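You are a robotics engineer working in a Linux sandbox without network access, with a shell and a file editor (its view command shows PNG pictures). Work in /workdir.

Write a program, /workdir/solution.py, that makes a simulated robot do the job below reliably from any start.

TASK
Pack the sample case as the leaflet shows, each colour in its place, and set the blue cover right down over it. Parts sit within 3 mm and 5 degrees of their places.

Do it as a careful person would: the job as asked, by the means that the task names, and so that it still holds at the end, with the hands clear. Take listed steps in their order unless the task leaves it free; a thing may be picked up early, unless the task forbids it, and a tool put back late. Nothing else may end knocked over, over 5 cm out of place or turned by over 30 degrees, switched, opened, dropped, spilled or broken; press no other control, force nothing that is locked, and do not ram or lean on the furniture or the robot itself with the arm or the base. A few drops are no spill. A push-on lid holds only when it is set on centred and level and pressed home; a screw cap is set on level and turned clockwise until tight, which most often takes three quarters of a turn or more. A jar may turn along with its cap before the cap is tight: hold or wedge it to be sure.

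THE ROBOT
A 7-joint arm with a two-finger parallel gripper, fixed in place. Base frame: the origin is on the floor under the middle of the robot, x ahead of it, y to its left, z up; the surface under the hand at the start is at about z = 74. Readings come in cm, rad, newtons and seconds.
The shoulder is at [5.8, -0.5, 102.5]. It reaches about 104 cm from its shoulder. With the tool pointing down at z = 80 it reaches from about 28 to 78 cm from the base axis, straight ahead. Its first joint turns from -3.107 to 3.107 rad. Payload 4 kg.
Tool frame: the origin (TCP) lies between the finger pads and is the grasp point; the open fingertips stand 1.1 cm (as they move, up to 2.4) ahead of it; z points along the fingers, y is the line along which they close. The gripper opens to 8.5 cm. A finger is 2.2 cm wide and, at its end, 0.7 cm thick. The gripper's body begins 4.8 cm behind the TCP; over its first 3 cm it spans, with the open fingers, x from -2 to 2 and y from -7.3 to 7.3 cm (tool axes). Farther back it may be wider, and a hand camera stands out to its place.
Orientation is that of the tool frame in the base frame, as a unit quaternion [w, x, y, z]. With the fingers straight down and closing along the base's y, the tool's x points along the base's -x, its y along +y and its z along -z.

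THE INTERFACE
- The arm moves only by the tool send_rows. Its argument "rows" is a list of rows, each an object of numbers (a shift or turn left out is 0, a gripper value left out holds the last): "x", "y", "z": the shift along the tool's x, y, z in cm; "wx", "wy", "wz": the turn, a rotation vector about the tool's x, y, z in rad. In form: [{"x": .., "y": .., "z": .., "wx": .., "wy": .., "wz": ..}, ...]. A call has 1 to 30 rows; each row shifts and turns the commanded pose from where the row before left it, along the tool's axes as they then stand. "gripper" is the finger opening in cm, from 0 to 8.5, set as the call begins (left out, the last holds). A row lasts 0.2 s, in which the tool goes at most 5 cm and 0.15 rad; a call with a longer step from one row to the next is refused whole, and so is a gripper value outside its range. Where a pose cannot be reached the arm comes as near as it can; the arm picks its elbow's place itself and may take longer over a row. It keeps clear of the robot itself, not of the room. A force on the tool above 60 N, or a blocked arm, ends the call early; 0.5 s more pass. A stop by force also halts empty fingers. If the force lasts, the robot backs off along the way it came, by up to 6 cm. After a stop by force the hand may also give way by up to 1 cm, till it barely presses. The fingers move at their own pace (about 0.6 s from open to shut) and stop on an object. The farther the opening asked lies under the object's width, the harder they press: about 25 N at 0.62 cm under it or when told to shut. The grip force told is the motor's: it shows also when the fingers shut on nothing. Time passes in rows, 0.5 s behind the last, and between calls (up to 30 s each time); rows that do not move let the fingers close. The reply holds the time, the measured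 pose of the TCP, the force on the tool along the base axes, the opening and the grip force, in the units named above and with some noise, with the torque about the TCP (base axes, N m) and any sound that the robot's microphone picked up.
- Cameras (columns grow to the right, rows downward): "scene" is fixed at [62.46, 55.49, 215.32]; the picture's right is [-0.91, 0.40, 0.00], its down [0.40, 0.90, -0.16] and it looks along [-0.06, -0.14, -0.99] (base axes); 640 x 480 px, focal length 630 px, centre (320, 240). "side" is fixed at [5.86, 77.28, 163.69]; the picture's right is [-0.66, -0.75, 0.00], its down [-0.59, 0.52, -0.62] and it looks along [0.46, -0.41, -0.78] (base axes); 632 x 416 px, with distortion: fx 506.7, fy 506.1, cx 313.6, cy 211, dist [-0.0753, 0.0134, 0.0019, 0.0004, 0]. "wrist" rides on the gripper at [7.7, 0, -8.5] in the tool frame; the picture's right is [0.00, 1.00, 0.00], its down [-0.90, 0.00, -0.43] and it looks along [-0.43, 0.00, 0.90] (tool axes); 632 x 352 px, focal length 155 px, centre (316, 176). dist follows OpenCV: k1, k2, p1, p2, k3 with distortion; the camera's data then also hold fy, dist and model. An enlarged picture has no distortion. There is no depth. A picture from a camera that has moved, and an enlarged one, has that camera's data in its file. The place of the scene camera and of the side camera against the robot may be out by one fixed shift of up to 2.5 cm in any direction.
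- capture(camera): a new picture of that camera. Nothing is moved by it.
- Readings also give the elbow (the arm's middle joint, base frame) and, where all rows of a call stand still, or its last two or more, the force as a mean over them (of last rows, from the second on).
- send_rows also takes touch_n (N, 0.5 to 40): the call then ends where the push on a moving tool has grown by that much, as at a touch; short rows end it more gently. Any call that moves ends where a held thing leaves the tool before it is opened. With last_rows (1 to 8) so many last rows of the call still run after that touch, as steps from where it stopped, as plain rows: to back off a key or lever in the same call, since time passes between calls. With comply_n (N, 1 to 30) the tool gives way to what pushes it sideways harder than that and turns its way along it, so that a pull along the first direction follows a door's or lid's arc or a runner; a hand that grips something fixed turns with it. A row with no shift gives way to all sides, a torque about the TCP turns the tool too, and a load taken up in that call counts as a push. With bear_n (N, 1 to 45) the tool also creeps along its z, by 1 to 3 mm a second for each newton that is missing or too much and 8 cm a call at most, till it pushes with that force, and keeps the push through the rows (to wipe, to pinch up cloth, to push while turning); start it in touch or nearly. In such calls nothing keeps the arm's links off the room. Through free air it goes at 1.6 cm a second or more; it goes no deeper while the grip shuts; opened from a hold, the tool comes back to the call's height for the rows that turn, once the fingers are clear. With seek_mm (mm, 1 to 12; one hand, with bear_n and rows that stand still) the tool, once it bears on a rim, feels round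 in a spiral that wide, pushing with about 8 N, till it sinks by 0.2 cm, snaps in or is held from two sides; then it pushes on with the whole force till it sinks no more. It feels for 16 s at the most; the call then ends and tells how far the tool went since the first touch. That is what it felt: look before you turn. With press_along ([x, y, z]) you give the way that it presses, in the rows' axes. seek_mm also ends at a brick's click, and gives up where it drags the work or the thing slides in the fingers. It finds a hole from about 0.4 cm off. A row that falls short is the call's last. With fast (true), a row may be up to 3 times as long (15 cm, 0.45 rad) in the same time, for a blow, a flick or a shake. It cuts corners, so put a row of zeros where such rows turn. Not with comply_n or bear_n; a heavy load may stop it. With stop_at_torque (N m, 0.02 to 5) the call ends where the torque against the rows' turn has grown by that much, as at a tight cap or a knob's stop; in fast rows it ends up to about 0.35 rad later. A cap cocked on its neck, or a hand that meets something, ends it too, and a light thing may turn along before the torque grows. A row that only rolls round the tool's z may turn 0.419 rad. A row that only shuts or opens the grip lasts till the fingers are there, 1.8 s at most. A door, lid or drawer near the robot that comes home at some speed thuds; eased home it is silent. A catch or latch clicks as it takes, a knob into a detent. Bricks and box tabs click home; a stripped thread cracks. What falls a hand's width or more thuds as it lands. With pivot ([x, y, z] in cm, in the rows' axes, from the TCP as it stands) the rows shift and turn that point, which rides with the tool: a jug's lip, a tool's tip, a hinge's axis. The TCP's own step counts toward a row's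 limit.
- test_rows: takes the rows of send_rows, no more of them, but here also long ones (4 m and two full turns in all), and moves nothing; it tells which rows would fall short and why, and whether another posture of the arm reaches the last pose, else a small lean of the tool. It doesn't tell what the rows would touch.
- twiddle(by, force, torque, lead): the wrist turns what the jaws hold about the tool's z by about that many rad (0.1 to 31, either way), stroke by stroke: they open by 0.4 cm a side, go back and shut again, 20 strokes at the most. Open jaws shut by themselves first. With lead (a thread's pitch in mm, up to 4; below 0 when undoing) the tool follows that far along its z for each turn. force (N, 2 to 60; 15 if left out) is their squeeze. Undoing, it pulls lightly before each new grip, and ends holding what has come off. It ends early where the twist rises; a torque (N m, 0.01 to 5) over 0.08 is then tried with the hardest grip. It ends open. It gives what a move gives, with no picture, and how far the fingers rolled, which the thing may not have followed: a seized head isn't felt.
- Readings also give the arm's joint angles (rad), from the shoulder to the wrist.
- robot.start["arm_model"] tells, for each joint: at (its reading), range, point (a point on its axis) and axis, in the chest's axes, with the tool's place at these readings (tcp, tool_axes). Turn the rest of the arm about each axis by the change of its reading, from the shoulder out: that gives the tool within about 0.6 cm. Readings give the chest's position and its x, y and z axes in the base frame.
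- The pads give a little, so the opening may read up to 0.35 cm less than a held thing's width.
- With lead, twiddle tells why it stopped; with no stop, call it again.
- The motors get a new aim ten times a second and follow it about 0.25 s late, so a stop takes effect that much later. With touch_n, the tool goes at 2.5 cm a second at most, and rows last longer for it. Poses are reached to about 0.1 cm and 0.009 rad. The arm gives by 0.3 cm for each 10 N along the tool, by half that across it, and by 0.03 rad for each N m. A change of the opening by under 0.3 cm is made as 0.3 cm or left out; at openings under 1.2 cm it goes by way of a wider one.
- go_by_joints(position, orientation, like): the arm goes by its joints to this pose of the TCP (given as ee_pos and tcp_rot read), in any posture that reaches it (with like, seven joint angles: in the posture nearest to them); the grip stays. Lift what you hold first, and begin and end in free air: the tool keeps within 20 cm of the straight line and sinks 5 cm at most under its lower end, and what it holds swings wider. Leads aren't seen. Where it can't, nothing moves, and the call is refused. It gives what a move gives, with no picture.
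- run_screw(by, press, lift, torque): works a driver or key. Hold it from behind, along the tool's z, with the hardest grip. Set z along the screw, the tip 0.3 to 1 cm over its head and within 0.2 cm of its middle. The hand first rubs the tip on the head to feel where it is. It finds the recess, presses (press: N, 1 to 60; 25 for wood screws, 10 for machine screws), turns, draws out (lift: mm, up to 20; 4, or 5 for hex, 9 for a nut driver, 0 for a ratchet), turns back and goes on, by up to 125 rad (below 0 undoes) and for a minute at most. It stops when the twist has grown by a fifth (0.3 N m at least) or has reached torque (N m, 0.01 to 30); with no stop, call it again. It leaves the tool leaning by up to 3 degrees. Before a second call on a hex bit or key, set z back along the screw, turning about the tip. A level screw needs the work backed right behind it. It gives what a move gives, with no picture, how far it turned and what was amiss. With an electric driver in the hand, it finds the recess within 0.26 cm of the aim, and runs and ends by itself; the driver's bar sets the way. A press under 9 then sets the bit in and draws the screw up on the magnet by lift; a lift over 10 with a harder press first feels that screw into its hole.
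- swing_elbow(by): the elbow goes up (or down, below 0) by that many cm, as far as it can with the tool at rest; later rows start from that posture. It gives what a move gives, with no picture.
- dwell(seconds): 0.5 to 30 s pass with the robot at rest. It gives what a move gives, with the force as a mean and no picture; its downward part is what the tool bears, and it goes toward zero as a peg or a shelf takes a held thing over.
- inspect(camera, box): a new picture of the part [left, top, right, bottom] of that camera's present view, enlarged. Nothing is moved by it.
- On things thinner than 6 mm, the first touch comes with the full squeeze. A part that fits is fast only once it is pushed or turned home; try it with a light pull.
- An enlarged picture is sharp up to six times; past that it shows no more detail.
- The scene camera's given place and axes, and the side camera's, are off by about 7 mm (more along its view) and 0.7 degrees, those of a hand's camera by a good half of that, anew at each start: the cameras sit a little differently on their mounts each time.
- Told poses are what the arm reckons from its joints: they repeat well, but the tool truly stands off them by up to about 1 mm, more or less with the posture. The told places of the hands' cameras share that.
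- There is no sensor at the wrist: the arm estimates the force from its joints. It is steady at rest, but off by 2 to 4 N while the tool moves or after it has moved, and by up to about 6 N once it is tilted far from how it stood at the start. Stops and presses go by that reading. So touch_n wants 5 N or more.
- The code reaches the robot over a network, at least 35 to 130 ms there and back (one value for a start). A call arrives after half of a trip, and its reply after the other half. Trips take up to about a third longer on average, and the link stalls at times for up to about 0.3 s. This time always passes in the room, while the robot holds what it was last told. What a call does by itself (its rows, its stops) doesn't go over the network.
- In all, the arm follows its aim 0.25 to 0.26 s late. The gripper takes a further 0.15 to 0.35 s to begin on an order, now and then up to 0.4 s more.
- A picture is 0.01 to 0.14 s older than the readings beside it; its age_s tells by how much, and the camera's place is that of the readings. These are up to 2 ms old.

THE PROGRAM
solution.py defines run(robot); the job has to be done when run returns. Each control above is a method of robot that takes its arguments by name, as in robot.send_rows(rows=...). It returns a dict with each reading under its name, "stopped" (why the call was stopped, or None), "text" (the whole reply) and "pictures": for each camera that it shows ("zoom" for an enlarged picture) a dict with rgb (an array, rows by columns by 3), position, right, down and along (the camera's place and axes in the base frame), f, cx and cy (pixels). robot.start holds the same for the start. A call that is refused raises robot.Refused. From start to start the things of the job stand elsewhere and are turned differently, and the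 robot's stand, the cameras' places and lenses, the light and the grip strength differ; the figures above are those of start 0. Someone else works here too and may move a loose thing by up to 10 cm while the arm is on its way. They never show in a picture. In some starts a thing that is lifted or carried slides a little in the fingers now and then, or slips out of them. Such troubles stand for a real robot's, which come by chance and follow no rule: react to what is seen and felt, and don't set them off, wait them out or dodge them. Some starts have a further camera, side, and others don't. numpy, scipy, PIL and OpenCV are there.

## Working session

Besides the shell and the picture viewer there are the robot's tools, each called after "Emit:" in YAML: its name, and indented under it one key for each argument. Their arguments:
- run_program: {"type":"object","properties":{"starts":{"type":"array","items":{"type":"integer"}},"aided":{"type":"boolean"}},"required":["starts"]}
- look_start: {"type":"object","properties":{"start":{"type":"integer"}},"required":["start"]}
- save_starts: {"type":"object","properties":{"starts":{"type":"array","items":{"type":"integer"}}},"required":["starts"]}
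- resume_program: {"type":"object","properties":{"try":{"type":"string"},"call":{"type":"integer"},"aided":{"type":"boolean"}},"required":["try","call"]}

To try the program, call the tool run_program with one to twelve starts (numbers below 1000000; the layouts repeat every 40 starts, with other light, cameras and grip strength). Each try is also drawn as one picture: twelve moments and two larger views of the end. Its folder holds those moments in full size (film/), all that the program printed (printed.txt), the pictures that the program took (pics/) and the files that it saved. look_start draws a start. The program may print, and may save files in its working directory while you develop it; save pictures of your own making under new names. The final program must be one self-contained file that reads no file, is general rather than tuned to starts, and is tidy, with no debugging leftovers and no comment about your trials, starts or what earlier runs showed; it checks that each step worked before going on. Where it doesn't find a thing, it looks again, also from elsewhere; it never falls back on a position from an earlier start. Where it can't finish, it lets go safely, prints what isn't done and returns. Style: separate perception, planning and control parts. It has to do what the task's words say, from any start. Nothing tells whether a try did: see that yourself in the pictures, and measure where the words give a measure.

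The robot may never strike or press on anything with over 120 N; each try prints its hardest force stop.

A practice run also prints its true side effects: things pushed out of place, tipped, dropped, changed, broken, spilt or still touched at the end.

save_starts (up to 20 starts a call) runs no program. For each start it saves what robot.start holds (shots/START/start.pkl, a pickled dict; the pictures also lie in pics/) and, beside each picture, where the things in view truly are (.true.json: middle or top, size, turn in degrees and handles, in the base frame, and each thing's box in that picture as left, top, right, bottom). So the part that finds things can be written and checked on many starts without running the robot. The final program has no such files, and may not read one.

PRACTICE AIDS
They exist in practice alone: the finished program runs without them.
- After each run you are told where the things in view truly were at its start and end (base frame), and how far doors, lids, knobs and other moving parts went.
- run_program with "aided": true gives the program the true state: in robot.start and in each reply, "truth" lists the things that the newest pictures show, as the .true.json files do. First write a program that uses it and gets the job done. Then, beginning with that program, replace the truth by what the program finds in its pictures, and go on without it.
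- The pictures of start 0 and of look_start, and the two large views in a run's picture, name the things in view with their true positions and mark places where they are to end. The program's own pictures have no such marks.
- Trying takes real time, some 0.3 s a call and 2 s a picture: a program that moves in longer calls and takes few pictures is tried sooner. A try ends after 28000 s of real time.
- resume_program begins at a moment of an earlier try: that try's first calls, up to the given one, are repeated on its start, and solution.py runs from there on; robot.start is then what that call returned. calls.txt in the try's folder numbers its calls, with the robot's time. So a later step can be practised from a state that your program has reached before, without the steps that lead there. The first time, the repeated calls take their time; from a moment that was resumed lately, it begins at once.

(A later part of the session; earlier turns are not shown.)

```bash
cd /workdir && wc -l src/* && cat src/a_base.py src/b_model.py
```

```text
   266 src/a_base.py
   257 src/b_model.py
   266 src/c_view.py
   436 src/d_scene.py
   196 src/e_plan.py
   243 src/f_grasp.py
   140 src/g_control.py
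   530 src/h_job.py
  2334 total
"""Pack the sample case as its leaflet shows and set the cover down over it.

Lengths are in cm, angles in rad, poses are 4x4 matrices in the robot's base frame.
The frame of every thing lies in the middle of its underside, with z up.
"""
from dataclasses import dataclass, replace
from functools import cache
from itertools import cycle, islice, permutations, product

import cv2
import numpy as np
from scipy.optimize import least_squares
from scipy.spatial import ConvexHull
from scipy.spatial.transform import Rotation

# =============================================================================
# The things of the job
# =============================================================================

NOMINAL_TABLE = 74.0
LOOKOUT = 34.0                                  # height over the table that clears the leaflet
SEATED, SUNK = 0.2, 0.8                         # heights over a seat's bottom: home, and well in

PLINTH = (25.3, 16.1, 1.2)
BLOCK = (24.4, 15.2, 1.4)
DECK = PLINTH[2] + BLOCK[2]                     # height of the case's upper face
HOLES = [(3.8 * i - 9.5, 4.7) for i in range(6)]
HOLE_RADIUS = 1.34
SLOTS = [(-8.0, 1.2 - 2.4 * i) for i in range(4)]
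SLOT = (5.1, 0.69)
PEGS = [(0.2, -2.8), (7.8, -2.8)]
PEG = (0.8, 0.8, 2.4)

SIZES = {"bobbin": (2.6, 2.6, 5.2), "reel": (5.4, 5.4, 2.0), "card": (5.0, 0.7, 5.6),
         "cover": (25.18, 15.98, 6.98)}
LABELS = {"bobbin": (0.29, 0.37, 1.08), "reel": (0.42, 1.12, 2.29)}   # radii: bore, ring, label
# A flange's height, rounding and shade, and the radius of the winding between the two.
FLANGES = {"bobbin": (0.52, 0.2, "wood", 1.23), "reel": (0.2, 0.05, "white", 2.5)}
WOOL_ROUNDING, FOOT_ROUNDING = 0.19, 0.08
CARD_FOOT = (4.9, 0.5, 1.8)
HANDLE = (7.0, 1.8, 2.2)

RACK = (17.5, 8.0, 1.55)
RACK_SLOTS = [4.5 * i - 6.75 for i in range(4)]
RACK_FLOOR = 0.55

SHEET = (42.0, 29.7)
SHEET_SLOPE = np.radians(60.0)
SHEET_FOOT = 0.8
# Outlines of the leaflet's drawings, anticlockwise, from the sheet's middle.
SHEET_DRAWINGS = [
    [(-10.77, 5.28), (-18.51, 6.36), (-19.66, 2.6), (-11.66, 1.3), (-10.61, 4.91)],
    [(-9.61, 1.71), (-1.58, 0.61), (-0.53, 4.26)], [(0.48, 1.96), (8.51, 0.86), (9.56, 4.53)],
    [(13.21, 3.39), (11.72, -0.11)], [(-11.65, -11.68), (-10.6, -8.34)],
    [(-0.54, -6.74), (-8.53, -5.57), (-9.63, -8.95), (-9.6, -10.63)],
    [(9.57, -5.96), (1.56, -4.81), (0.48, -8.11), (0.5, -10.14), (8.5, -11.3), (9.56, -7.9)],
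    [(19.65, -5.79), (10.57, -5.79), (10.57, -11.5), (19.65, -11.5), (19.65, -5.79)]]
# Where the leaflet draws the part for each place, and the half size of the patch to be read.
SHEET_PARTS = {
    "bobbin": ([(-7.75, 6.37), (-6.55, 6.21), (-5.33, 6.02), (5.94, 6.11), (7.15, 5.95),
                (8.34, 5.76)], (0.25, 0.5)),
    "card": ([(15.35, 6.91), (14.9, 5.98), (14.4, 5.15), (14.1, 3.77)], (0.5, 0.15)),
    "reel": ([(-15.31, -8.29), (-12.89, -8.62)], (0.65, 0.4))}

PALETTE = {"bobbin": ("red", "orange", "yellow", "green", "blue", "purple"),
           "card": ("teal", "brown", "pink", "cream"), "reel": ("red", "green")}
# Hue in degrees, saturation and value; then how far each may be off (the value as a logarithm).
SHADES = {
    "red": (3, 0.72, 0.55, 11, 0.27, 1.3), "orange": (21, 0.78, 0.7, 9, 0.18, 1.2),
    "yellow": (46, 0.78, 0.7, 10, 0.2, 1.2), "green": (122, 0.52, 0.42, 42, 0.3, 1.3),
    "blue": (226, 0.58, 0.42, 26, 0.42, 1.4), "purple": (282, 0.52, 0.45, 30, 0.3, 1.3),
    "teal": (184, 0.7, 0.42, 24, 0.38, 1.2), "pink": (338, 0.48, 0.6, 22, 0.25, 1.1),
    "brown": (17, 0.48, 0.25, 24, 0.26, 0.8), "cream": (42, 0.17, 0.7, 90, 0.16, 0.8),
    "wood": (34, 0.48, 0.75, 11, 0.2, 0.8), "dark": (20, 0.35, 0.15, 999, 9, 1.0),
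    "white": (50, 0.04, 0.8, 999, 0.15, 0.6),
}


class Trouble(Exception):
    """A step could not be done as planned."""


# =============================================================================
# Geometry
# =============================================================================

UP = np.array([0.0, 0.0, 1.0])
FINGERS_DOWN = np.diag([-1.0, 1.0, -1.0])


def unit(v):
    return v / np.maximum(np.linalg.norm(v, axis=-1, keepdims=True), 1e-9)


def wrap(angle, period=2 * np.pi):
    return (angle + period / 2) % period - period / 2


def heading(azimuth):
    return np.array([np.cos(azimuth), np.sin(azimuth), 0.0])


def pose(position=(0, 0, 0), axes=np.eye(3)):
    result = np.eye(4)
    result[:3, :3], result[:3, 3] = axes, position
    return result


def turn(rotation_vector):
    return cv2.Rodrigues(np.asarray(rotation_vector, float))[0]


def upright(position, yaw=0.0):
    return pose(position, turn(yaw * UP))


def inverse(frame):
    return np.linalg.inv(frame)


def place(frame, points):
    return np.asarray(points, float) @ frame[:3, :3].T + frame[:3, 3]


def raised(frame, by):
    return pose(frame[:3, 3] + by * UP, frame[:3, :3])


def nudged(frame, step):
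    """The frame shifted and turned along its own axes by (x, y, z, wx, wy, wz)."""
    return frame @ pose(step[:3], turn(step[3:]))


def step_between(start, end):
    change = inverse(start) @ end
    return np.r_[change[:3, 3], Rotation.from_matrix(change[:3, :3]).as_rotvec()]


def yaw_of(frame):
    return np.arctan2(frame[1, 0], frame[0, 0])


def lean_of(frame):
    return np.arccos(np.clip(frame[2, 2], -1, 1))


def hand_axes(yaw, tilt, roll=0.0):
    """Tool axes with the fingers leaning by tilt toward the heading yaw.

    The camera sits on the side opposite to yaw, so a negative tilt puts it on top.
    """
    return turn(yaw * UP) @ turn((0, -tilt, 0)) @ turn((roll, 0, 0)) @ FINGERS_DOWN


def hand_angles(frame):
    yaw, pitch, roll = Rotation.from_matrix(frame[:3, :3] @ FINGERS_DOWN).as_euler("ZYX")
    return yaw, -pitch, roll


@dataclass
class Solid:
    """A box, or a cylinder along z, about the origin of its frame."""
    frame: np.ndarray
    half: np.ndarray
    round: bool = False

    @classmethod
    def standing(cls, frame, size, at=(0, 0, 0), round=False):
        half = np.array(size) / 2
        return cls(frame @ pose(np.add(at, half * UP)), half, round)

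    @classmethod
    def spanning(cls, x, y, z):
        low, high = np.sort(np.array([x, y, z], float)).T
        return cls(pose((low + high) / 2), (high - low) / 2)

    def moved(self, frame):
        return Solid(frame @ self.frame, self.half, self.round)

    def distance(self, points):
        local = np.abs((points - self.frame[:3, 3]) @ self.frame[:3, :3])
        if self.round:
            local = np.stack([np.hypot(local[..., 0], local[..., 1]), local[..., 2]], -1)
        over = local - (self.half[1:] if self.round else self.half)
        return np.linalg.norm(np.maximum(over, 0), axis=-1) + np.minimum(over.max(-1), 0)

    def may_hide(self, eye, points):
        """A quick test: whether the solid comes near the cone from eye round the points."""
        if not len(points):
            return False
        sights, way = unit(points - eye), self.frame[:3, 3] - eye
        size = (np.linalg.norm(self.half) + 0.3) / np.linalg.norm(way)
        return size > 1 or (sights @ unit(way)).max() > np.sqrt(1 - size ** 2)

    def hides(self, eye, points, margin=0.0):
        """Which of the points lie behind this solid, grown by margin, as seen from eye."""
        back = inverse(self.frame)
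        start, half = place(back, eye), self.half + margin
        way = place(back, points) - start
        way = np.where(np.abs(way) < 1e-9, 1e-9, way)
        ends = np.stack([(-half - start) / way, (half - start) / way])
        enter, leave = ends.min(0).max(-1), ends.max(0).min(-1)
        if self.round:
            a, b = (way[..., :2] ** 2).sum(-1), way[..., :2] @ start[:2]
            root = np.sqrt(np.maximum(b * b - a * (start[:2] @ start[:2] - half[0] ** 2), 0))
            enter, leave = np.maximum(enter, (-b - root) / a), np.minimum(leave, (root - b) / a)
        return (enter < leave) & (enter < 1) & (leave > 0)

    def skin(self, spacing):
        """Points spread over the surface."""
        ticks = [np.linspace(-h, h, int(np.ceil(2 * h / spacing)) + 1) for h in self.half]
        grid = np.array(list(product(*ticks)))
        grid = grid[(np.abs(grid) > self.half - 1e-6).any(1)]
        if self.round:
            radius = np.maximum(np.hypot(grid[:, :1], grid[:, 1:2]), 1e-9)
            grid[:, :2] *= np.minimum(1, self.half[0] / radius)
        return place(self.frame, grid)


def skin_of(solids, spacing):
    return np.vstack([solid.skin(spacing) for solid in solids])


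def corners_of(solids):
    return skin_of(solids, 100.0)


def clearance(points, obstacles):
    """The least distance between the points and any of the solids."""
    points = points.reshape(-1, 3)
    least = 10.0
    for solid in obstacles:
        near = np.abs(points - solid.frame[:3, 3]).max(1) < np.linalg.norm(solid.half) + least
        if near.any():
            least = min(least, solid.distance(points[near]).min())
    return least


def fingertip(opening):
    """How far the fingertips stand ahead of the TCP; they swing forward as they close."""
    return 1.1 + 0.93 * (np.sqrt(5.715 ** 2 - (opening / 2 - 0.49) ** 2) - 4.305)


def finger_solids(opening):
    tip, gap = fingertip(opening), opening / 2
    shapes = [((-1.1, 1.1), (0, 0.7), (tip - 3.75, tip)),
              ((-0.75, 0.75), (0.7, 1.3), (tip - 3.75, tip - 0.25))]
    return [Solid.spanning(x, side * (gap + np.array(y)), z)
            for x, y, z in shapes for side in (-1, 1)]


def body_solids(opening):
    knuckle, gap = fingertip(opening) - 3.75, opening / 2
    links = [((-1.4, 1.4), (gap + 0.1, gap + 1.6), (knuckle - 1.2, knuckle)),
             ((-1.5, 1.5), (gap + 1.0, gap + 3.1), (knuckle - 2.5, knuckle - 0.5)),
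             ((-2.0, 2.0), (0.4 * gap + 0.3, 5.0 + 0.55 * gap), (-10.0, knuckle - 1.7))]
    return ([Solid.spanning(x, side * np.array(y), z) for x, y, z in links for side in (-1, 1)]
            + [Solid.spanning((-2.0, 2.0), (-3.8, 3.8), (-9.0, -5.5)),
               Solid(pose((0, 0, -20.0)), np.array([4.0, 4.0, 11.5]), True),
               Solid.spanning((-5.4, -3.0), (-1.7, 1.7), (-13.0, -9.0))])


CAMERA_SOLIDS = [Solid.spanning((6.4, 10.0), (-1.6, 1.6), (-11.8, -8.2)),
                 Solid.spanning((3.5, 7.8), (-4.6, 4.6), (-18.5, -14.0))]


# =============================================================================
# Perception: how the things look
# =============================================================================
# An edge is a row of numbers: a point, the edge's direction, the side that counts as outside,
# the radius it is rounded by, and the change of colour toward the outside (zero if unknown).

ANY = np.zeros(3)


def tone(shade):
    return np.sqrt(cv2.cvtColor(np.float32([[SHADES[shade][:3]]]), cv2.COLOR_HSV2RGB)[0, 0])


def change(inside, outside):
    return unit(tone(outside) - tone(inside))


def likeness(hsv, shade):
    """From 0 to 1: how well colours, given as hue, saturation and value, go by that name."""
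    hue, saturation, value, *leeway = SHADES[shade]
    misses = (wrap(hsv[..., 0] - hue, 360), hsv[..., 1] - saturation,
              np.log((hsv[..., 2] + 0.01) / value))
    return 1 / (1 + sum(np.square(np.square(miss / limit)) for miss, limit in zip(misses, leeway)))


def edge_rows(points, along, side, rounding, contrast):
    columns = (points, along, side, [rounding], contrast)
    return np.hstack([np.broadcast_to(c, (len(points), np.shape(c)[-1])) for c in columns])


def spokes(count):
    angles = (np.arange(count) + 0.5) * 2 * np.pi / count
    return np.stack([np.cos(angles), np.sin(angles), 0 * angles], 1)


def ring(centre, radius, count, contrast=ANY, side=(1, 0), rounding=0.0):
    out = spokes(count)
    return edge_rows(np.add(centre, radius * out), np.cross(UP, out),
                     unit(side[0] * out + side[1] * UP), rounding, contrast)


def stroke(start, end, side, spacing, contrast=ANY, rounding=0.0):
    way = np.subtract(end, start)
    count = max(3, round(np.linalg.norm(way) / spacing))
    points = start + np.outer(0.06 + 0.88 * (np.arange(count) + 0.5) / count, way)
    return edge_rows(points, unit(way), unit(np.array(side, float)), rounding, contrast)


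def polygon(corners, spacing, contrast=ANY, closed=True):
    """Level edges through corners that run anticlockwise."""
    corners = np.array(corners, float)
    sides = list(zip(corners, np.roll(corners, -1, 0)))[:None if closed else -1]
    return np.vstack([stroke(a, b, np.cross(b - a, UP), spacing, contrast) for a, b in sides])


def rectangle(size, centre=(0, 0, 0)):
    signs = np.array([(-1, -1, 0), (1, -1, 0), (1, 1, 0), (-1, 1, 0)])
    return centre + signs * (size[0] / 2, size[1] / 2, 0)


def box_edges(size, base, spacing, rounding=0.0, underside=True):
    core, middle, axes = np.array(size) / 2 - rounding, (base + size[2] / 2) * UP, np.eye(3)
    edges = []
    for k, first, second in product(range(3), (-1, 1), (-1, 1)):
        side = first * axes[k - 1] + second * axes[k - 2]
        if underside or side[2] >= 0:
            edges.append(stroke(middle + (side - axes[k]) * core, middle + (side + axes[k]) * core,
                                side, spacing, rounding=rounding))
    return np.vstack(edges)


def barrel_edges(radius, low, high, spacing):
    return np.vstack([stroke(low * UP, high * UP, side, spacing, rounding=radius)
                      for side in spokes(4)])


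def lattice(xs, ys, zs):
    return np.array(list(product(xs, ys, zs)), float)


def patch(points, normals=UP):
    """Swatch points with the normals of the face they lie on; zero for points beside a thing."""
    return np.hstack([points, np.broadcast_to(normals, np.shape(points))])


def carried(frame, rows, vectors):
    """Rows that begin with a point and further vectors, moved by frame."""
    rows, width = rows.copy(), 3 + 3 * vectors
    rows[:, :width] = (rows[:, :width].reshape(-1, 3) @ frame[:3, :3].T).reshape(-1, width)
    rows[:, :3] += frame[:3, 3]
    return rows


@dataclass
class Shape:
    """Edges, solids, and points that show a shade (sign 1) or cannot show it (sign -1)."""
    edges: np.ndarray
    solids: list
    swatches: list

    def moved(self, frame):
        return Shape(carried(frame, self.edges, 2), [solid.moved(frame) for solid in self.solids],
                     [(shade, sign, carried(frame, at, 1)) for shade, sign, at in self.swatches])

    def __add__(self, other):
        return Shape(np.vstack([self.edges, other.edges]), self.solids + other.solids,
                     self.swatches + other.swatches)


def spool_shape(kind, colour):
    """A bobbin or a reel: a wound barrel between two flanges that carry a round label."""
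    size, (bore, hub, label) = SIZES[kind], LABELS[kind]
    radius, height = size[0] / 2, size[2]
    flange, rounding, ground, winding = FLANGES[kind]
    bulge = 2.6 * (radius - winding)
    edges = [barrel_edges(winding, flange, height - flange, 0.35)]
    swatch = [patch(radius * spokes(8) + z * height * UP, spokes(8)) for z in (0.35, 0.65)]
    for z, up in ((0.0, -1), (height, 1)):
        edges += [ring(z * UP, bore, 8, change("dark", ground)),
                  ring(z * UP, label, 20, change(colour, ground)),
                  ring((z - up * rounding) * UP, radius - rounding, 24, ANY, (1, up), rounding),
                  ring((z - up * (flange - 0.01)) * UP, radius - 0.01, 24,
                       change(ground, colour), (1, -up), 0.01),
                  ring((z - up * (flange + bulge / 2)) * UP, winding - 0.87 * bulge, 32,
                       change(colour, ground), (1, up), bulge)]
        if hub > 2 * bore:
            edges.append(ring(z * UP, hub, 16, change(ground, colour)))
        swatch.append(patch((hub + label) / 2 * spokes(8) + z * UP, up * UP))
    around = patch(np.vstack([(radius + 0.6) * spokes(8) + z * UP for z in (0, height)]), ANY)
    return Shape(np.vstack(edges), [Solid.standing(np.eye(4), size, round=True)],
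                 [(colour, 1, np.vstack(swatch)), (colour, -1, around)])


def card_shape(colour):
    width, thickness, height = SIZES["card"]
    foot = CARD_FOOT[2]
    wool = (width, thickness, height - foot)
    onto_foot = change(colour, "wood") if colour else ANY
    edges = [box_edges(wool, foot, 0.3, WOOL_ROUNDING), box_edges(CARD_FOOT, 0.0, 0.4, FOOT_ROUNDING)]
    edges[0][edges[0][:, 8] < 0, 10:] = onto_foot
    edges[1] = edges[1][edges[1][:, 2] < foot - 0.01]
    hem = polygon(rectangle((width - 0.1, thickness - 0.1), (foot + 0.04) * UP), 0.3, onto_foot)
    hem[:, 6:9] = -UP
    swatch = [patch(lattice((-1.8, -0.6, 0.6, 1.8), [0], [height]))]
    for side, heights in product((-1, 1), [(height - 2.8, height - 0.8)]):
        swatch += [patch(lattice((-1.7, 0, 1.7), [side * thickness / 2], heights), (0, side, 0)),
                   patch(lattice([side * width / 2], [0], heights), (side, 0, 0))]
    swatches = [(colour, 1, np.vstack(swatch))] if colour else []
    if colour == "cream":       # as pale as the table, so it is told by its foot
        faces = [patch(lattice((-1.8, -0.6, 0.6, 1.8), [side * CARD_FOOT[1] / 2], [0.9]),
                       (0, side, 0)) for side in (-1, 1)]
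        around = np.vstack([lattice((-3.2, 3.2), [0], (0.5, 0.9)), lattice((-1.5, 1.5), [0], [-0.8])])
        swatches += [("wood", 1, np.vstack(faces)), ("wood", -1, patch(around, ANY))]
    return Shape(np.vstack([*edges, hem]), [Solid.standing(np.eye(4), wool, foot * UP),
                                            Solid.standing(np.eye(4), CARD_FOOT)], swatches)


def surround(size, height):
    x, y = size[0] / 2, size[1] / 2
    return patch(np.vstack([lattice((-x - 1.2, x + 1.2), (-0.6 * y, 0.6 * y), [height]),
                            lattice((-0.7 * x, 0, 0.7 * x), (-y - 1.2, y + 1.2), [height])]), ANY)


def case_shape():
    into_light = change("dark", "wood")
    edges = [ring((x, y, DECK), HOLE_RADIUS, 20, into_light) for x, y in HOLES]
    edges += [polygon(rectangle(SLOT, (x, y, DECK)), 0.7, into_light) for x, y in SLOTS]
    edges += [polygon(rectangle(BLOCK, DECK * UP), 0.8), box_edges(PLINTH, 0.0, 2.0)]
    solids = [Solid.standing(np.eye(4), PLINTH), Solid.standing(np.eye(4), BLOCK, PLINTH[2] * UP)]
    solids += [Solid.standing(np.eye(4), PEG, (x, y, DECK), True) for x, y in PEGS]
    return Shape(np.vstack(edges), solids,
                 [("wood", 1, patch(lattice((-11.4, -4, 4, 11.4), (-6.8, -2, 2.4, 6.8), [DECK]))),
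                  ("dark", 1, patch([(x, y, DECK) for x, y in HOLES])),
                  ("wood", -1, surround(PLINTH, DECK))])


def rack_shape():
    card_top = RACK_FLOOR + SIZES["card"][2]
    return Shape(box_edges(RACK, 0.0, 0.6), [Solid.standing(np.eye(4), RACK)],
                 [("wood", 1, patch(lattice((-8, -4.5, -2, 2, 4.5, 8), (-3.3, 3.3), [RACK[2]]))),
                  ("wood", -1, patch(lattice(RACK_SLOTS, (-1.5, 1.5), [card_top]))),
                  ("wood", -1, surround(RACK, RACK[2]))])


def cover_shape():
    size = SIZES["cover"]
    top = size[2]
    return Shape(np.vstack([box_edges(size, 0.0, 0.6), box_edges(HANDLE, top, 0.6, 0.27, False)]),
                 [Solid.standing(np.eye(4), size), Solid.standing(np.eye(4), HANDLE, top * UP)],
                 [("blue", 1, patch(lattice((-11.3, -6, 6, 11.3), (-6.8, -3, 3, 6.8), [top]))),
                  ("blue", -1, patch(lattice((-2.4, 0, 2.4), [0], [top + HANDLE[2]]))),
                  ("blue", -1, surround(size, top))])


SHEET_ON_EASEL = pose(SHEET_FOOT * UP, turn((SHEET_SLOPE, 0, 0))) @ pose((0, SHEET[1] / 2, 0))


def leaflet_shape():
    """The sheet on its easel. Its frame lies on the table, under the sheet's lower edge."""
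    edges = [polygon([(x, y, 0) for x, y in corners], 0.6, change("dark", "white"), False)
             for corners in SHEET_DRAWINGS]
    sheet = Shape(np.vstack([*edges, polygon(rectangle(SHEET), 4.0)]),
                  [Solid.standing(np.eye(4), (*SHEET, 1.0), -UP)],
                  [("blue", 1, patch(lattice((-7.5, -2.5, 2.5, 7.5, 12, 18), (-7, -9.6), [0]))),
                   ("white", 1, patch(lattice((-6, 2, 8, 12, 18), (-3.7, -13.2), [0])))])
    return sheet.moved(SHEET_ON_EASEL)


@cache
def shape_of(kind, colour=""):
    if kind in LABELS:
        return spool_shape(kind, colour)
    if kind == "card":
        return card_shape(colour)
    return {"case": case_shape, "rack": rack_shape, "cover": cover_shape,
            "leaflet": leaflet_shape}[kind]()


@dataclass(eq=False)
class Thing:
    kind: str
    colour: str = ""
    frame: np.ndarray = None            # where it was last known to be
    lost: bool = True
    seat: int = None                    # which place of its kind it has in the case
    packed: bool = False

    def __str__(self):
        return f"{self.colour} {self.kind}".strip()

    @property
    def shape(self):
        return shape_of(self.kind, self.colour)

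    @property
    def shade(self):
        return self.shape.swatches[0][0]

    @property
    def middle(self):
        return SIZES[self.kind][2] / 2 * UP

    @property
    def grain(self):
        """The step in which it is searched for."""
        return 0.25 if self.colour else 0.6

    def solids(self):
        return [] if self.frame is None else [s.moved(self.frame) for s in self.shape.solids]

    def seat_in_case(self):
        if self.kind == "cover":
            return pose((0, 0, PLINTH[2]))
        spots = {"bobbin": HOLES, "card": SLOTS, "reel": PEGS}[self.kind]
        return pose((*spots[self.seat], DECK if self.kind == "reel" else PLINTH[2]))
```

```bash
cd /workdir && cat src/c_view.py src/d_scene.py | head -720
```

```text
# =============================================================================
# Perception: searching and fitting shapes in pictures
# =============================================================================

MOUNT = pose((7.686, 0.0, -8.5), turn((0, -0.44506, 0)) @ turn((0, 0, np.pi / 2)))


class View:
    """A picture with the place of its camera and the parts of the hand that are in its way."""

    def __init__(self, picture, mount_error=np.zeros(6), opening=None):
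        left, _, right = np.linalg.svd([picture["right"], picture["down"], picture["along"]])
        self.told = pose(picture["position"], (left @ right).T)
        self.focal = float(picture["f"])
        self.centre = np.array([picture["cx"], picture["cy"]], float)
        colours = cv2.GaussianBlur(np.asarray(picture["rgb"], np.float32) / 255, (0, 0), 0.8)
        self.tones, self.hsv = np.sqrt(colours), cv2.cvtColor(colours, cv2.COLOR_RGB2HSV)
        self.colours, self.size = colours, np.array(colours.shape[1::-1])
        self.hand = self.told @ inverse(MOUNT)
        shapes = [] if opening is None else finger_solids(opening) + body_solids(opening)[:6]
        self.screens = [shape.moved(self.hand) for shape in shapes]
        self._layers = {}
        self.correct(mount_error)

    def correct(self, mount_error):
        self.frame = nudged(self.told, mount_error)
        self.eye = self.frame[:3, 3]

    def project(self, points):
        local = (points - self.eye) @ self.frame[:3, :3]
        return self.centre + self.focal * local[..., :2] / np.maximum(local[..., 2:], 1e-2)

    def pixels_per_cm(self, point):
        return self.focal / max((point - self.eye) @ self.frame[:3, 2], 1.0)

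    @staticmethod
    def sample(image, pixels):
        """The image's values at an array of pixel places with two leading axes; 0 outside."""
        where = np.clip(pixels - 0.5, -1e4, 1e4).astype(np.float32)
        return np.concatenate([cv2.remap(image, where[first:first + 30000], None, cv2.INTER_LINEAR)
                               for first in range(0, len(where), 30000)])

    def colour_at(self, points):
        """The middling hue, saturation and value of the points."""
        colour = np.median(self.sample(self.colours, self.project(points)[None]), 1, keepdims=True)
        return cv2.cvtColor(colour, cv2.COLOR_RGB2HSV)[0, 0]

    def likeness(self, shade):
        if shade not in self._layers:
            self._layers[shade] = likeness(self.hsv, shade).astype(np.float32)
        return self._layers[shade]

    def slopes(self, blur):
        """The steps in tone along the columns and along the rows, at a blur in pixels."""
        blur = 2 ** (round(2 * np.log2(max(blur, 0.7))) / 2)
        if blur not in self._layers:
            soft = cv2.GaussianBlur(self.tones, (0, 0), blur) * np.float32(np.hypot(blur, 1) / 3.2)
            self._layers[blur] = [cv2.Sobel(soft, -1, 1, 0), cv2.Sobel(soft, -1, 0, 1)]
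        return self._layers[blur]

    def frames(self, points, border=3):
        pixels = self.project(points)
        return ((pixels > border) & (pixels < self.size - border)).all(-1)

    def unhidden(self, points, solids, margin=0.12):
        seen = np.ones(len(points), bool)
        for solid in solids:
            if solid.may_hide(self.eye, points):
                seen &= ~solid.hides(self.eye, points, margin)
        return seen

    def shown(self, swatch, shape, others):
        """The points of a swatch that tell something: in sight on the shape, or well beside it."""
        points, normals = swatch[:, :3], swatch[:, 3:]
        facing = (unit(self.eye - points) * normals).sum(1) > 0.3
        beyond = self.eye + 3 * (points - self.eye)
        telling = np.where(normals.any(1), facing & self.unhidden(points, shape.solids, -0.05),
                           self.unhidden(beyond, shape.solids, 0.2))
        return points[telling & self.unhidden(points, others)]

    def outline(self, shape, others=()):
        """The edges of a placed shape that face the camera: points, their normals in the
        picture, the changes of colour across them, and which of them nothing else hides."""
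        points, along, side, rounding, contrast = np.split(shape.edges, [3, 6, 9, 10], axis=1)
        sight = points - self.eye
        across = np.cross(along, sight)
        span = np.linalg.norm(across, axis=1, keepdims=True)
        across = unit(across) * np.sign((across * side).sum(1, keepdims=True))
        normals = unit((across @ self.frame[:3, :3])[:, :2])
        squarely = (across * side).sum(1)
        graze = np.clip(rounding / np.maximum(span, 1e-6), 0, 0.9)
        points = points + rounding * (np.sqrt(1 - graze ** 2) * across
                                      - graze * unit(sight - (sight * along).sum(1)[:, None] * along))
        keep = np.where(rounding[:, 0] > 0, squarely > 0.707, (squarely > 0.2) | ~contrast.any(1))
        keep &= span[:, 0] > 0.15 * np.linalg.norm(sight, axis=1)
        keep &= self.unhidden(points + np.minimum(0.45 * rounding, 0.15) * across,
                              shape.solids, -0.04)
        return points[keep], normals[keep], contrast[keep], self.unhidden(points[keep], others)


def strength(steps, contrast):
    """How much steps in tone look like an edge with the expected change of colour."""
    known = contrast.any(-1)
    return np.where(known, (steps * contrast).sum(-1), np.linalg.norm(steps, axis=-1))


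def colour_match(view, shape, shifts, others=()):
    """For each shift of a placed shape, how well its swatches agree with the picture."""
    sums = {1: [0.0, 0], -1: [0.0, 0]}
    for shade, sign, swatch in shape.swatches:
        points = view.shown(swatch, shape, others)
        if len(shifts) == 1:
            points = points[view.frames(points + shifts)]
        if len(points):
            values = view.sample(view.likeness(shade), view.project(shifts[:, None] + points))
            sums[sign][0] += values.mean(1)
            sums[sign][1] += 1
    good, bad = (total / max(count, 1) for total, count in sums.values())
    return good * (1 - 0.6 * bad) + np.zeros(len(shifts))


def edge_match(view, shape, shifts, blur, others=(), crossing=None):
    """For each shift of a placed shape, how much of its outline the picture shows.

    With crossing, only those edges count that run across that direction in the picture.
    """
    points, normals, contrast, seen = view.outline(shape, others)
    if crossing is not None:
        ways = unit(view.project(points + 0.1 * crossing) - view.project(points))
        seen &= view.frames(points) & (np.abs((ways * normals).sum(1)) > 0.7)
    pick = np.flatnonzero(seen)[::max(1, seen.sum() // 120)]
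    if len(pick) < (8 if crossing is None else 5):
        return np.zeros(len(shifts))
    pixels = view.project(shifts[:, None] + points[pick])
    columns, rows = (view.sample(slope, pixels) for slope in
                     view.slopes(blur * view.pixels_per_cm(points[pick].mean(0))))
    x, y = normals[pick].T[:, :, None].astype(np.float32)
    across = np.maximum(strength(x * columns + y * rows, contrast[pick].astype(np.float32)), 0)
    along = np.linalg.norm(y * columns - x * rows, axis=-1)
    return (np.maximum(across - 0.7 * along, 0) / (across + 0.12)).mean(1)


def hunt(view, shape, frames, shifts, step, others=(), count=1, apart=0.8):
    """The likeliest poses among all shifts of all frames, best first and well apart."""
    middle = shifts.mean(0)
    shifts = shifts - middle
    rated = []
    for frame in frames:
        frame = pose(middle) @ frame
        placed = shape.moved(frame)
        colour = colour_match(view, placed, shifts, others)
        keep = np.argsort(-colour)[:250]
        rated.append((frame, placed, keep, colour[keep]))
    bar = max(0.12, 0.6 * max(colour[0] for *_, colour in rated))
    found, each = [], 8 if len(frames) < 200 else 1
    for frame, placed, keep, colour in rated:
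        keep, colour = keep[colour > bar], colour[colour > bar]
        if len(keep):
            score = np.sqrt(colour) * edge_match(view, placed, shifts[keep], 0.7 * step, others)
            found += [(score[k], pose(shifts[keep[k]]) @ frame) for k in np.argsort(-score)[:each]]
    best = []
    for score, frame in sorted(found, key=lambda entry: -entry[0]):
        if len(best) < count and all(np.abs(frame - other).max() > apart for _, other in best):
            best.append((score, frame))
    return best


def slid(view, shape, frame, axes, leeway):
    """The likeliest pose of a shape that may have slid from frame along x and down z of axes."""
    steps = lattice(np.arange(-0.6, 0.61, 0.05), [0], np.arange(-0.25, 0.25, 0.05))
    shifts, options = steps @ axes.T, []
    bite = corners_of(shape.moved(frame).solids)[:, 2].max() - corners_of(view.screens)[:, 2].min()
    for drop in np.arange(-0.5, np.clip(bite, 0.1, 2.6), 0.5):
        lower = pose(drop * axes[:, 2]) @ frame
        placed = shape.moved(lower)
        slides = (steps + drop * UP)[:, ::2] * (1, 1 if drop >= 0 else 3)
        rarity = np.log1p((slides / leeway) ** 2) @ (0.1, 0.03)
        scores = (edge_match(view, placed, shifts, 0.07, view.screens, UP)
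                  * np.sqrt(colour_match(view, placed, shifts, view.screens)) - rarity)
        options.append((scores.max(), pose(shifts[scores.argmax()]) @ lower))
    return max(options, key=lambda option: option[0])[1]


def find_edges(view, points, normals, contrast, reach):
    """How far along its normal each point's edge lies in the picture, and if one was found."""
    ticks = np.arange(-np.ceil(reach) - 1.5, np.ceil(reach) + 1.6, 0.5)
    across = view.project(points)[:, None] + ticks[:, None] * normals[:, None]
    sideways = normals[:, None, ::-1] * (1, -1)
    profile = sum(view.sample(view.tones, across + k * sideways) for k in (-2, -0.7, 0.7, 2)) / 4
    steps = strength(profile[:, 4:] - profile[:, :-4], contrast[:, None])
    before, peak, after, ticks = steps[:, :-2], steps[:, 1:-1], steps[:, 2:], ticks[3:-3]
    merit = np.where((peak >= before) & (peak > after) & (peak > 0.02),
                     peak / (np.abs(peak) + 0.1) * np.exp(-0.7 * (ticks / reach) ** 2), 0)
    best = np.arange(len(points)), merit.argmax(1)
    bend = np.minimum(before[best] - 2 * peak[best] + after[best], -1e-6)
    fine = np.clip(0.25 * (before[best] - after[best]) / bend, -0.3, 0.3)
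    return ticks[best[1]] + fine, merit[best] > 0


@dataclass
class Fit:
    frame: np.ndarray
    support: float      # share of the edges in view that were found where they belong
    in_view: float      # share of the edges that are in view
    colour: float       # agreement of the colours
    edges: int = 0      # how many points of the edges are in view
    doubt: np.ndarray = None    # covariance of the pose, along the anchor's axes

    @property
    def merit(self):
        return self.support * np.sqrt(self.colour) * min(1.0, 0.4 + self.in_view)

    @property
    def found(self):
        return self.support * self.edges

    @property
    def evidence(self):
        """The edge points that were found, less half of those that were missed."""
        return self.found - 0.5 * (self.edges - self.found)


def fit(views, shape, frame, spread, others=(), reach=0.4, anchor=None):
    """Move a shape from frame until its edges lie on those in the pictures.

    spread tells how far it may move along and about the axes of anchor (its own if None).
    """
    anchor = frame if anchor is None else anchor
    spread, home, moves = np.array(spread, float), inverse(anchor) @ frame, np.zeros(6)
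    for part in (1.0, 0.7, 0.45, 0.3, 0.2, 0.2):
        current = nudged(anchor, moves * spread)
        placed = shape.moved(current @ home)
        blocks, edge_count, seen_count = [], 0, 0
        for view in views:
            points, normals, contrast, seen = view.outline(placed, [*others, *view.screens])
            seen &= view.frames(points)
            edge_count, seen_count = edge_count + len(points), seen_count + seen.sum()
            if seen.sum() < 6:
                continue
            points, normals, contrast = points[seen], normals[seen], contrast[seen]
            scale = view.pixels_per_cm(points.mean(0))
            pixels = max(2.0, part * reach * scale)
            offsets, found = find_edges(view, points, normals, contrast, pixels)
            local, here = place(inverse(current), points), view.project(points)
            rates = [((view.project(place(nudged(current, 1e-3 * step), local)) - here)
                      * normals).sum(1) * 1e3 for step in np.diag(spread)]
            noise = np.full(len(points), max(0.5, 0.25 * pixels))
            limit = np.full(len(points), max(1.3, 0.06 * scale))
            blocks.append(np.column_stack([*rates, offsets, noise, limit])[found])
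        if not blocks or sum(map(len, blocks)) < 6:
            return Fit(frame, 0.0, 0.0, 0.0)
        table = np.vstack(blocks)
        rates, (offsets, noise, limit), step = table[:, :6], table[:, 6:].T, np.zeros(6)
        for _ in range(6):
            weights = 0.25 / (noise ** 2 + (offsets - rates @ step) ** 2)
            doubt = np.linalg.inv(rates.T * weights @ rates + np.eye(6))
            step = doubt @ (rates.T * weights @ offsets - moves)
        moves += step
    frame = nudged(anchor, moves * spread) @ home
    placed = shape.moved(frame)
    colour = max(colour_match(view, placed, np.zeros((1, 3)), [*others, *view.screens])[0]
                 for view in views)
    return Fit(frame, (np.abs(offsets - rates @ step) < limit).sum() / seen_count,
               seen_count / edge_count, colour, seen_count, doubt * np.outer(spread, spread))


# =============================================================================
# Perception: what is where
# =============================================================================

ON_ITS_SIDE = turn((np.pi / 2, 0, 0))
# How a thing may rest on a level face: its frame, and the turn after which it looks the same.
RESTS = {
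    "case": [(np.eye(4), 2 * np.pi)], "leaflet": [(np.eye(4), 2 * np.pi)],
    "rack": [(np.eye(4), np.pi)], "cover": [(np.eye(4), np.pi)],
    "bobbin": [(np.eye(4), 0), (pose(SIZES["bobbin"][0] / 2 * UP, ON_ITS_SIDE), np.pi)],
    "reel": [(np.eye(4), 0), (pose(SIZES["reel"][0] / 2 * UP, ON_ITS_SIDE), np.pi)],
    "card": [(np.eye(4), np.pi), (pose(SIZES["card"][1] / 2 * UP, ON_ITS_SIDE), 2 * np.pi)]}
REACH = 124.0                                   # how far from the robot things are searched for
SURE = 0.4                                      # the merit from which a fit is believed
# How far a held thing is likely to be off, sideways and downward: as a rule, and after a touch.
LIFTED, GAUGED = (0.12, 0.4), (0.4, 0.05)
# The spreads of the fits of a held thing that is straight, or has swung round between the pads.
STRAIGHT = (0.04, 0.05, 0.04, 0.01, 0.004, 0.01)
SWUNG = (0.4, 0.05, 0.4, 0.015, 0.15, 0.015)
# For the check of a packed thing: the spread of its fit, and how far from its place it may be.
< truncated lines 287-435 >
                rows, columns = (slice(max(0, 8 * k.min() - 8), 8 * k.max() + 8)
                                 for k in np.nonzero(shown))
                found += [(score, frame, view) for rest, period in RESTS[thing.kind]
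                          for score, frame in candidates(view, shape, rest, period,
                                                         spots[rows, columns], thing.grain)]
        return sorted(found, key=lambda entry: -entry[0])

    def can_rest(self, thing, frame, slack=0.0):
        """Whether the thing, at frame, would lie on something, and not inside anything."""
        skin = place(frame, skin_of(thing.shape.solids, 1.5))
        height = skin[:, 2].min() - self.table
        if thing not in self.parts:
            return height > -1.0 - 3 * slack
        gap = clearance(skin, self.solids(thing, self.leaflet))
        return (height > -1.0 and -0.75 < gap and min(height, gap) < 0.8
                and clearance(skin, self.leaflet.solids()) > -0.2)

    def search(self, views, thing, near=None, radius=REACH, slack=0.05, sure=SURE):
        """Find a thing that rests on the table. slack is the doubt about the camera's height."""
        best = None
        for _, frame, view in self._sightings(views, thing, near, radius)[:6]:
            result = self._fit_resting([view], thing, frame, 1.5 * thing.grain, slack)
            if (result.merit > (best.merit if best else sure) and result.in_view > 0.5
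                    and self._named(view, thing, result.frame)
                    and self.can_rest(thing, result.frame, slack)):
                best = result
        if best:
            self.put(thing, best.frame)
        return best

    def suspects(self, view, thing, near=None, radius=REACH):
        """Points, likeliest first, in line with which the view may show a thing that has fallen."""
        lookalikes = [solid for other in self.things if other is not thing
                      and (other.shade == thing.shade or other is self.leaflet)
                      for solid in other.solids()]
        points = []
        for score, frame, _ in self._sightings([view], thing, near, radius):
            point = place(frame, thing.middle)
            if (score > 0.1 and view.frames(point) and view.unhidden(point[None], lookalikes, -0.3)[0]
                    and all(np.linalg.norm(point - other) > 2.5 for other in points)):
                points.append(point)
        return points

    def search_fallen(self, views, thing, near):
        """Find a thing that lies near a point in any way at all, from views of several sides."""
        lines = [[(view.eye, point) for point in self.suspects(view, thing, near, 16.0)[:3]]
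                 for view in views]
        meetings = [(gap + i + j, point) for first, second in permutations(lines, 2)
                    for (i, a), (j, b) in product(enumerate(first), enumerate(second))
                    for point, gap in [crossing(a, b)] if gap < 10 * thing.grain
                    and self.table - 1.5 < point[2] < self.table + 16]
        points = []
        for _, point in sorted(meetings, key=lambda meeting: meeting[0]):
            if all(np.linalg.norm(point - other) > 2.0 for other in points):
                points.append(point)
        points, best = [*points[:3], near], None
        while points and not (best and best.support > 0.78):
            result = self._fit_fallen(views, thing, points.pop(0))
            if result and (best is None or result.merit > best.merit + 0.02):
                best = result
                points.insert(0, place(best.frame, thing.middle))
        if best is None or best.support < 0.65:
            return None
        self.put(thing, self._bedded(views, thing, best).frame)
        return best

    def _levels_under(self, thing, frame):
        """The heights of the level faces that the thing, at frame, may be standing on."""
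        spot = np.r_[place(frame, thing.middle)[:2], self.table + 0.5]
        for holder, levels in ((self.cover, [SIZES["cover"][2]]), (self.case, [PLINTH[2], DECK]),
                               (self.rack, [RACK_FLOOR, RACK[2]])):
            if holder is not thing and clearance(spot, holder.solids()) < 0:
                return self.table + np.array(levels)
        return np.array([self.table])

    def _bedded(self, views, thing, result):
        """The fit with the thing flat on the face that it nearly rests on, if that suits too."""
        frame, up = max(((frame, frame[:3, :3] @ rest[2, :3]) for rest, _ in RESTS[thing.kind]
                         for frame in equivalents(thing.kind, result.frame, True)),
                        key=lambda option: option[1][2])
        axes = turn(np.cross(up, UP)) @ frame[:3, :3]
        frame = pose(place(frame, thing.middle), axes) @ pose(-thing.middle)
        lowest = place(frame, skin_of(thing.shape.solids, 0.5))[:, 2].min()
        lifts = self._levels_under(thing, frame) - lowest
        lift, too_low = min(lifts, key=abs), lifts.min() > 0.25
        if up[2] < 0.985 or abs(lift) > 0.85:
            return result
        flat = self._fit_resting(views, thing, raised(frame, lift), 0.3, 0.03)
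        return flat if flat.found > (0.6 if too_low else 0.88) * result.found else result

    def _fit_fallen(self, views, thing, point):
        shape, others, grain = thing.shape, self.solids(thing), 1.2 * thing.grain
        if clearance(point, self.case.solids() + self.rack.solids()) < 4.5:     # wood all round it
            shape = replace(shape, swatches=[s for s in shape.swatches if s[:2] != ("wood", -1)])
        ticks = grain * np.arange(-7, 8)
        shifts = point + lattice(ticks, ticks, [0]) @ views[0].frame[:3, :3].T
        frames = [attitude @ pose(-thing.middle) for attitude in attitudes(thing.kind)]
        rated = []
        for _, frame in hunt(views[0], shape, frames, shifts, grain, (), 150, 0.1):
            placed, middle = shape.moved(frame), place(frame, thing.middle)
            depths = np.outer(1.3 * ticks, unit(middle - views[0].eye))
            scores = sum(np.sqrt(colour_match(view, placed, depths))
                         * edge_match(view, placed, depths, 0.7 * grain) for view in views)
            rated.append((scores.max(), pose(depths[scores.argmax()]) @ frame))
        frames = [frame for _, frame in sorted(rated, key=lambda entry: -entry[0])[:12]]
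        if thing.frame is not None and np.linalg.norm(place(thing.frame, thing.middle) - point) < 3:
            frames.append(thing.frame)
        results = []
        for frame in frames:
            for reach in (2.0 * grain, 0.8 * grain):
                result = fit(views, shape, frame, (1, 1, 1, 0.2, 0.2, 0.2), others, reach,
                             pose(place(frame, thing.middle)))
                frame = result.frame
            if (result.merit > SURE and result.support > 0.5 and self.can_rest(thing, frame)
                    and self._named(views[0], thing, frame)):
                results.append(result)
        return max(results, key=lambda result: result.merit, default=None)

    def search_all(self, views, things, slack):
        """Search for the things, and tell which of them are still missing."""
        for thing in things:
            if thing.frame is None and thing.kind == "card" and self.rack.frame is not None:
                self.search_rack(views)
            elif thing.frame is None:
                self.search(views, thing, slack=slack, sure=0.5)
        return [thing for thing in things if thing.frame is None]

    def search_rack(self, views):
        """Tell which card stands in which slot of the rack."""
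        seats = [self.rack.frame @ seat for seat in self.rack_seats()]
        colours = []
        for seat in seats:
            points = place(seat, lattice((-1.5, -0.5, 0.5, 1.5), [0], (4.6, 5.0, 5.4)))
            shown = [view for view in views if view.frames(points).all()]
            if not shown:
                return
            colours.append(max(shown, key=lambda v: unit(v.eye - points[0])[2]).colour_at(points))
        order, _ = best_order(colours, PALETTE["card"])
        for card in self.cards:
            self.put(card, seats[order.index(card.colour)])

    def share_in_view(self, view, thing):
        shape, others = self._looks(thing)
        points, _, _, seen = view.outline(shape.moved(thing.frame), [*others, *view.screens])
        return (seen & view.frames(points)).sum() / max(len(points), 1)

    def confirm(self, view, thing, reach=0.6):
        """Look for a thing where it is thought to be, and bring that up to date if it is there."""
        if thing.kind == "card" and lean_of(thing.frame) < 0.3:
            result = fit([view], thing.shape, thing.frame, (0.12, 0.15, 0.03, 0.06, 0.01, 0.04),
                         self.solids(thing), reach)
        else:
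            result = self._fit_resting([view], thing, thing.frame, reach, 0.03)
        if result.support < 0.5 or result.in_view < 0.08 or result.merit < 0.8 * SURE:
            return None
        self.put(thing, result.frame)
        return result

    def refine(self, view, thing):
        """Sharpen the place of a thing that was just seen, from a close view of a bit of it.

        Tells whether the view agrees that it is still there.
        """
        shape, others = self._looks(thing)
        result = fit([view], shape, thing.frame, (0.15, 0.15, 0.01, 0.0003, 0.0003, 0.004), others, 0.3)
        if result.support >= 0.5:
            self.put(thing, result.frame)
        return result.support >= 0.5 or result.in_view < 0.05

    def is_home(self, thing, frame):
        """Whether the thing, at frame, sits in its place in the case."""
        seat = self.case.frame @ thing.seat_in_case()
        error = min((step_between(seat, same) for same in equivalents(thing.kind, frame, True)),
                    key=lambda step: np.linalg.norm(step[3:]))
        error[2] = max(error[2], 0.0)
        return (np.abs(error) < SEAT_CHECKS[thing.kind][1]).all()

    def seated(self, views, thing):
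        """Whether a thing is seen in its place in the case. If so, its frame is updated."""
        seat = self.case.frame @ thing.seat_in_case()
        others = self.solids(thing, *self.covered_by(thing))
        leans = (0, -0.08, 0.08) if thing.kind == "card" else [0]
        result = max((fit(views, thing.shape, nudged(seat, np.r_[0, 0, 0, lean, 0, 0]),
                          SEAT_CHECKS[thing.kind][0], others, 0.5) for lean in leans),
                     key=lambda result: result.support)
        if result.support < 0.5 or result.colour < 0.3 or not self.is_home(thing, result.frame):
            return False
        for jam in JAMS:
            middle = nudged(seat @ pose(thing.middle), np.r_[0, 0, jam, 0])
            rival = fit(views, thing.shape, middle @ pose(-thing.middle),
                        (0.3, 0.15, 0.3, 0.05, 0.1, 0.02), others, 0.5, middle)
            if (rival.evidence > result.evidence + 0.2 * result.edges
                    and not self.is_home(thing, rival.frame)):
                return False
        thing.frame = result.frame
        return True

    def in_hand(self, view, thing, grasp, leeway):
        """Where a held thing is: it may have slid between the pads, or at worst swung round."""
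        expected, level = view.hand @ inverse(grasp.hand), hand_axes(hand_angles(view.hand)[0], 0)
        moved, steady = (fit([view], thing.shape, frame, STRAIGHT, (), 0.2,
                             pose(place(frame, grasp.contact), level))
                         for frame in (slid(view, thing.shape, expected, level, leeway), expected))
        straight = steady if steady.support > moved.support + 0.05 else moved
        if straight.support >= 0.55:
            return straight
        pads = pose(place(expected, grasp.contact), view.hand[:3, :3])
        ticks = np.arange(-2.0, 2.1, 0.2)
        frames = [nudged(pads, np.r_[0, 0, 0, 0, angle, 0]) @ inverse(pads) @ expected
                  for angle in np.linspace(-0.6, 0.6, 21)]
        found = hunt(view, thing.shape, frames, lattice(ticks, [0], ticks) @ pads[:3, :3].T, 0.2,
                     view.screens, 3)
        swung = max((fit([view], thing.shape, frame, SWUNG, (), 0.4, pads)
                     for _, frame in [(0, expected), *found]), key=lambda result: result.evidence)
        return swung if swung.evidence > straight.evidence + 0.22 * straight.edges else straight

    def read_leaflet(self, views):
        """Give each part the place that the leaflet draws it in. Tells whether that was clear."""
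        result = fit(views, self.leaflet.shape, self.leaflet.frame,
                     (1, 1, 0.3, 0.02, 0.01, 0.05), (), 0.8)
        if result.support < 0.7:
            return False
        self.leaflet.frame = result.frame
        sheet, grid = result.frame @ SHEET_ON_EASEL, lattice(*[np.linspace(-1, 1, 7)] * 2, [0])
        for kind, (spots, half) in SHEET_PARTS.items():
            colours = []
            for spot in spots:
                points = place(sheet, grid * (*half, 0) + (*spot, 0))
                shown = [view for view in views
                         if (view.frames(points) & view.unhidden(points, view.screens)).all()]
                if not shown:
                    return False
                colours.append(max(shown, key=lambda view: view.focal).colour_at(points))
            order, lead = best_order(colours, PALETTE[kind])
            if lead < 1.0:
                return False
            for part in self.parts:
                if part.kind == kind:
                    part.seat = order.index(part.colour)
        return True


def calibrate(views, scene):
    """The hand camera's true seat, the table's height and the case's pose, from several views."""
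    shape, others = scene.case.shape, scene.solids(scene.case)
    sightings = []
    for view in views:
        result = fit([view], shape, scene.case.frame, (2, 2, 2, 0.05, 0.05, 0.1), others, 1.0)
        result = fit([view], shape, result.frame, (2, 2, 2, 0.05, 0.05, 0.1), others, 0.2)
        if result.support > 0.6 and result.in_view > 0.5:
            doubt = result.doubt + np.diag([0.04] * 3 + [0.0015] * 3) ** 2
            sightings.append((view.told, inverse(view.frame) @ result.frame,
                              np.linalg.inv(np.linalg.cholesky(doubt))))
    if len(sightings) < 3:
        return None

    def misfit(values):
        case = upright(values[6:9], values[9])
        errors = [weight @ step_between(case, nudged(told, values[:6]) @ seen)
                  for told, seen, weight in sightings]
        return np.r_[np.ravel(errors), values[:6] / ([0.6] * 3 + [0.01] * 3), (values[8] - NOMINAL_TABLE) / 0.15]

    guess = np.r_[np.zeros(6), scene.case.frame[:3, 3], yaw_of(scene.case.frame)]
    solution = least_squares(misfit, guess, loss="soft_l1", f_scale=2.0)
    return solution.x[:6], upright(solution.x[6:9], solution.x[9])
```

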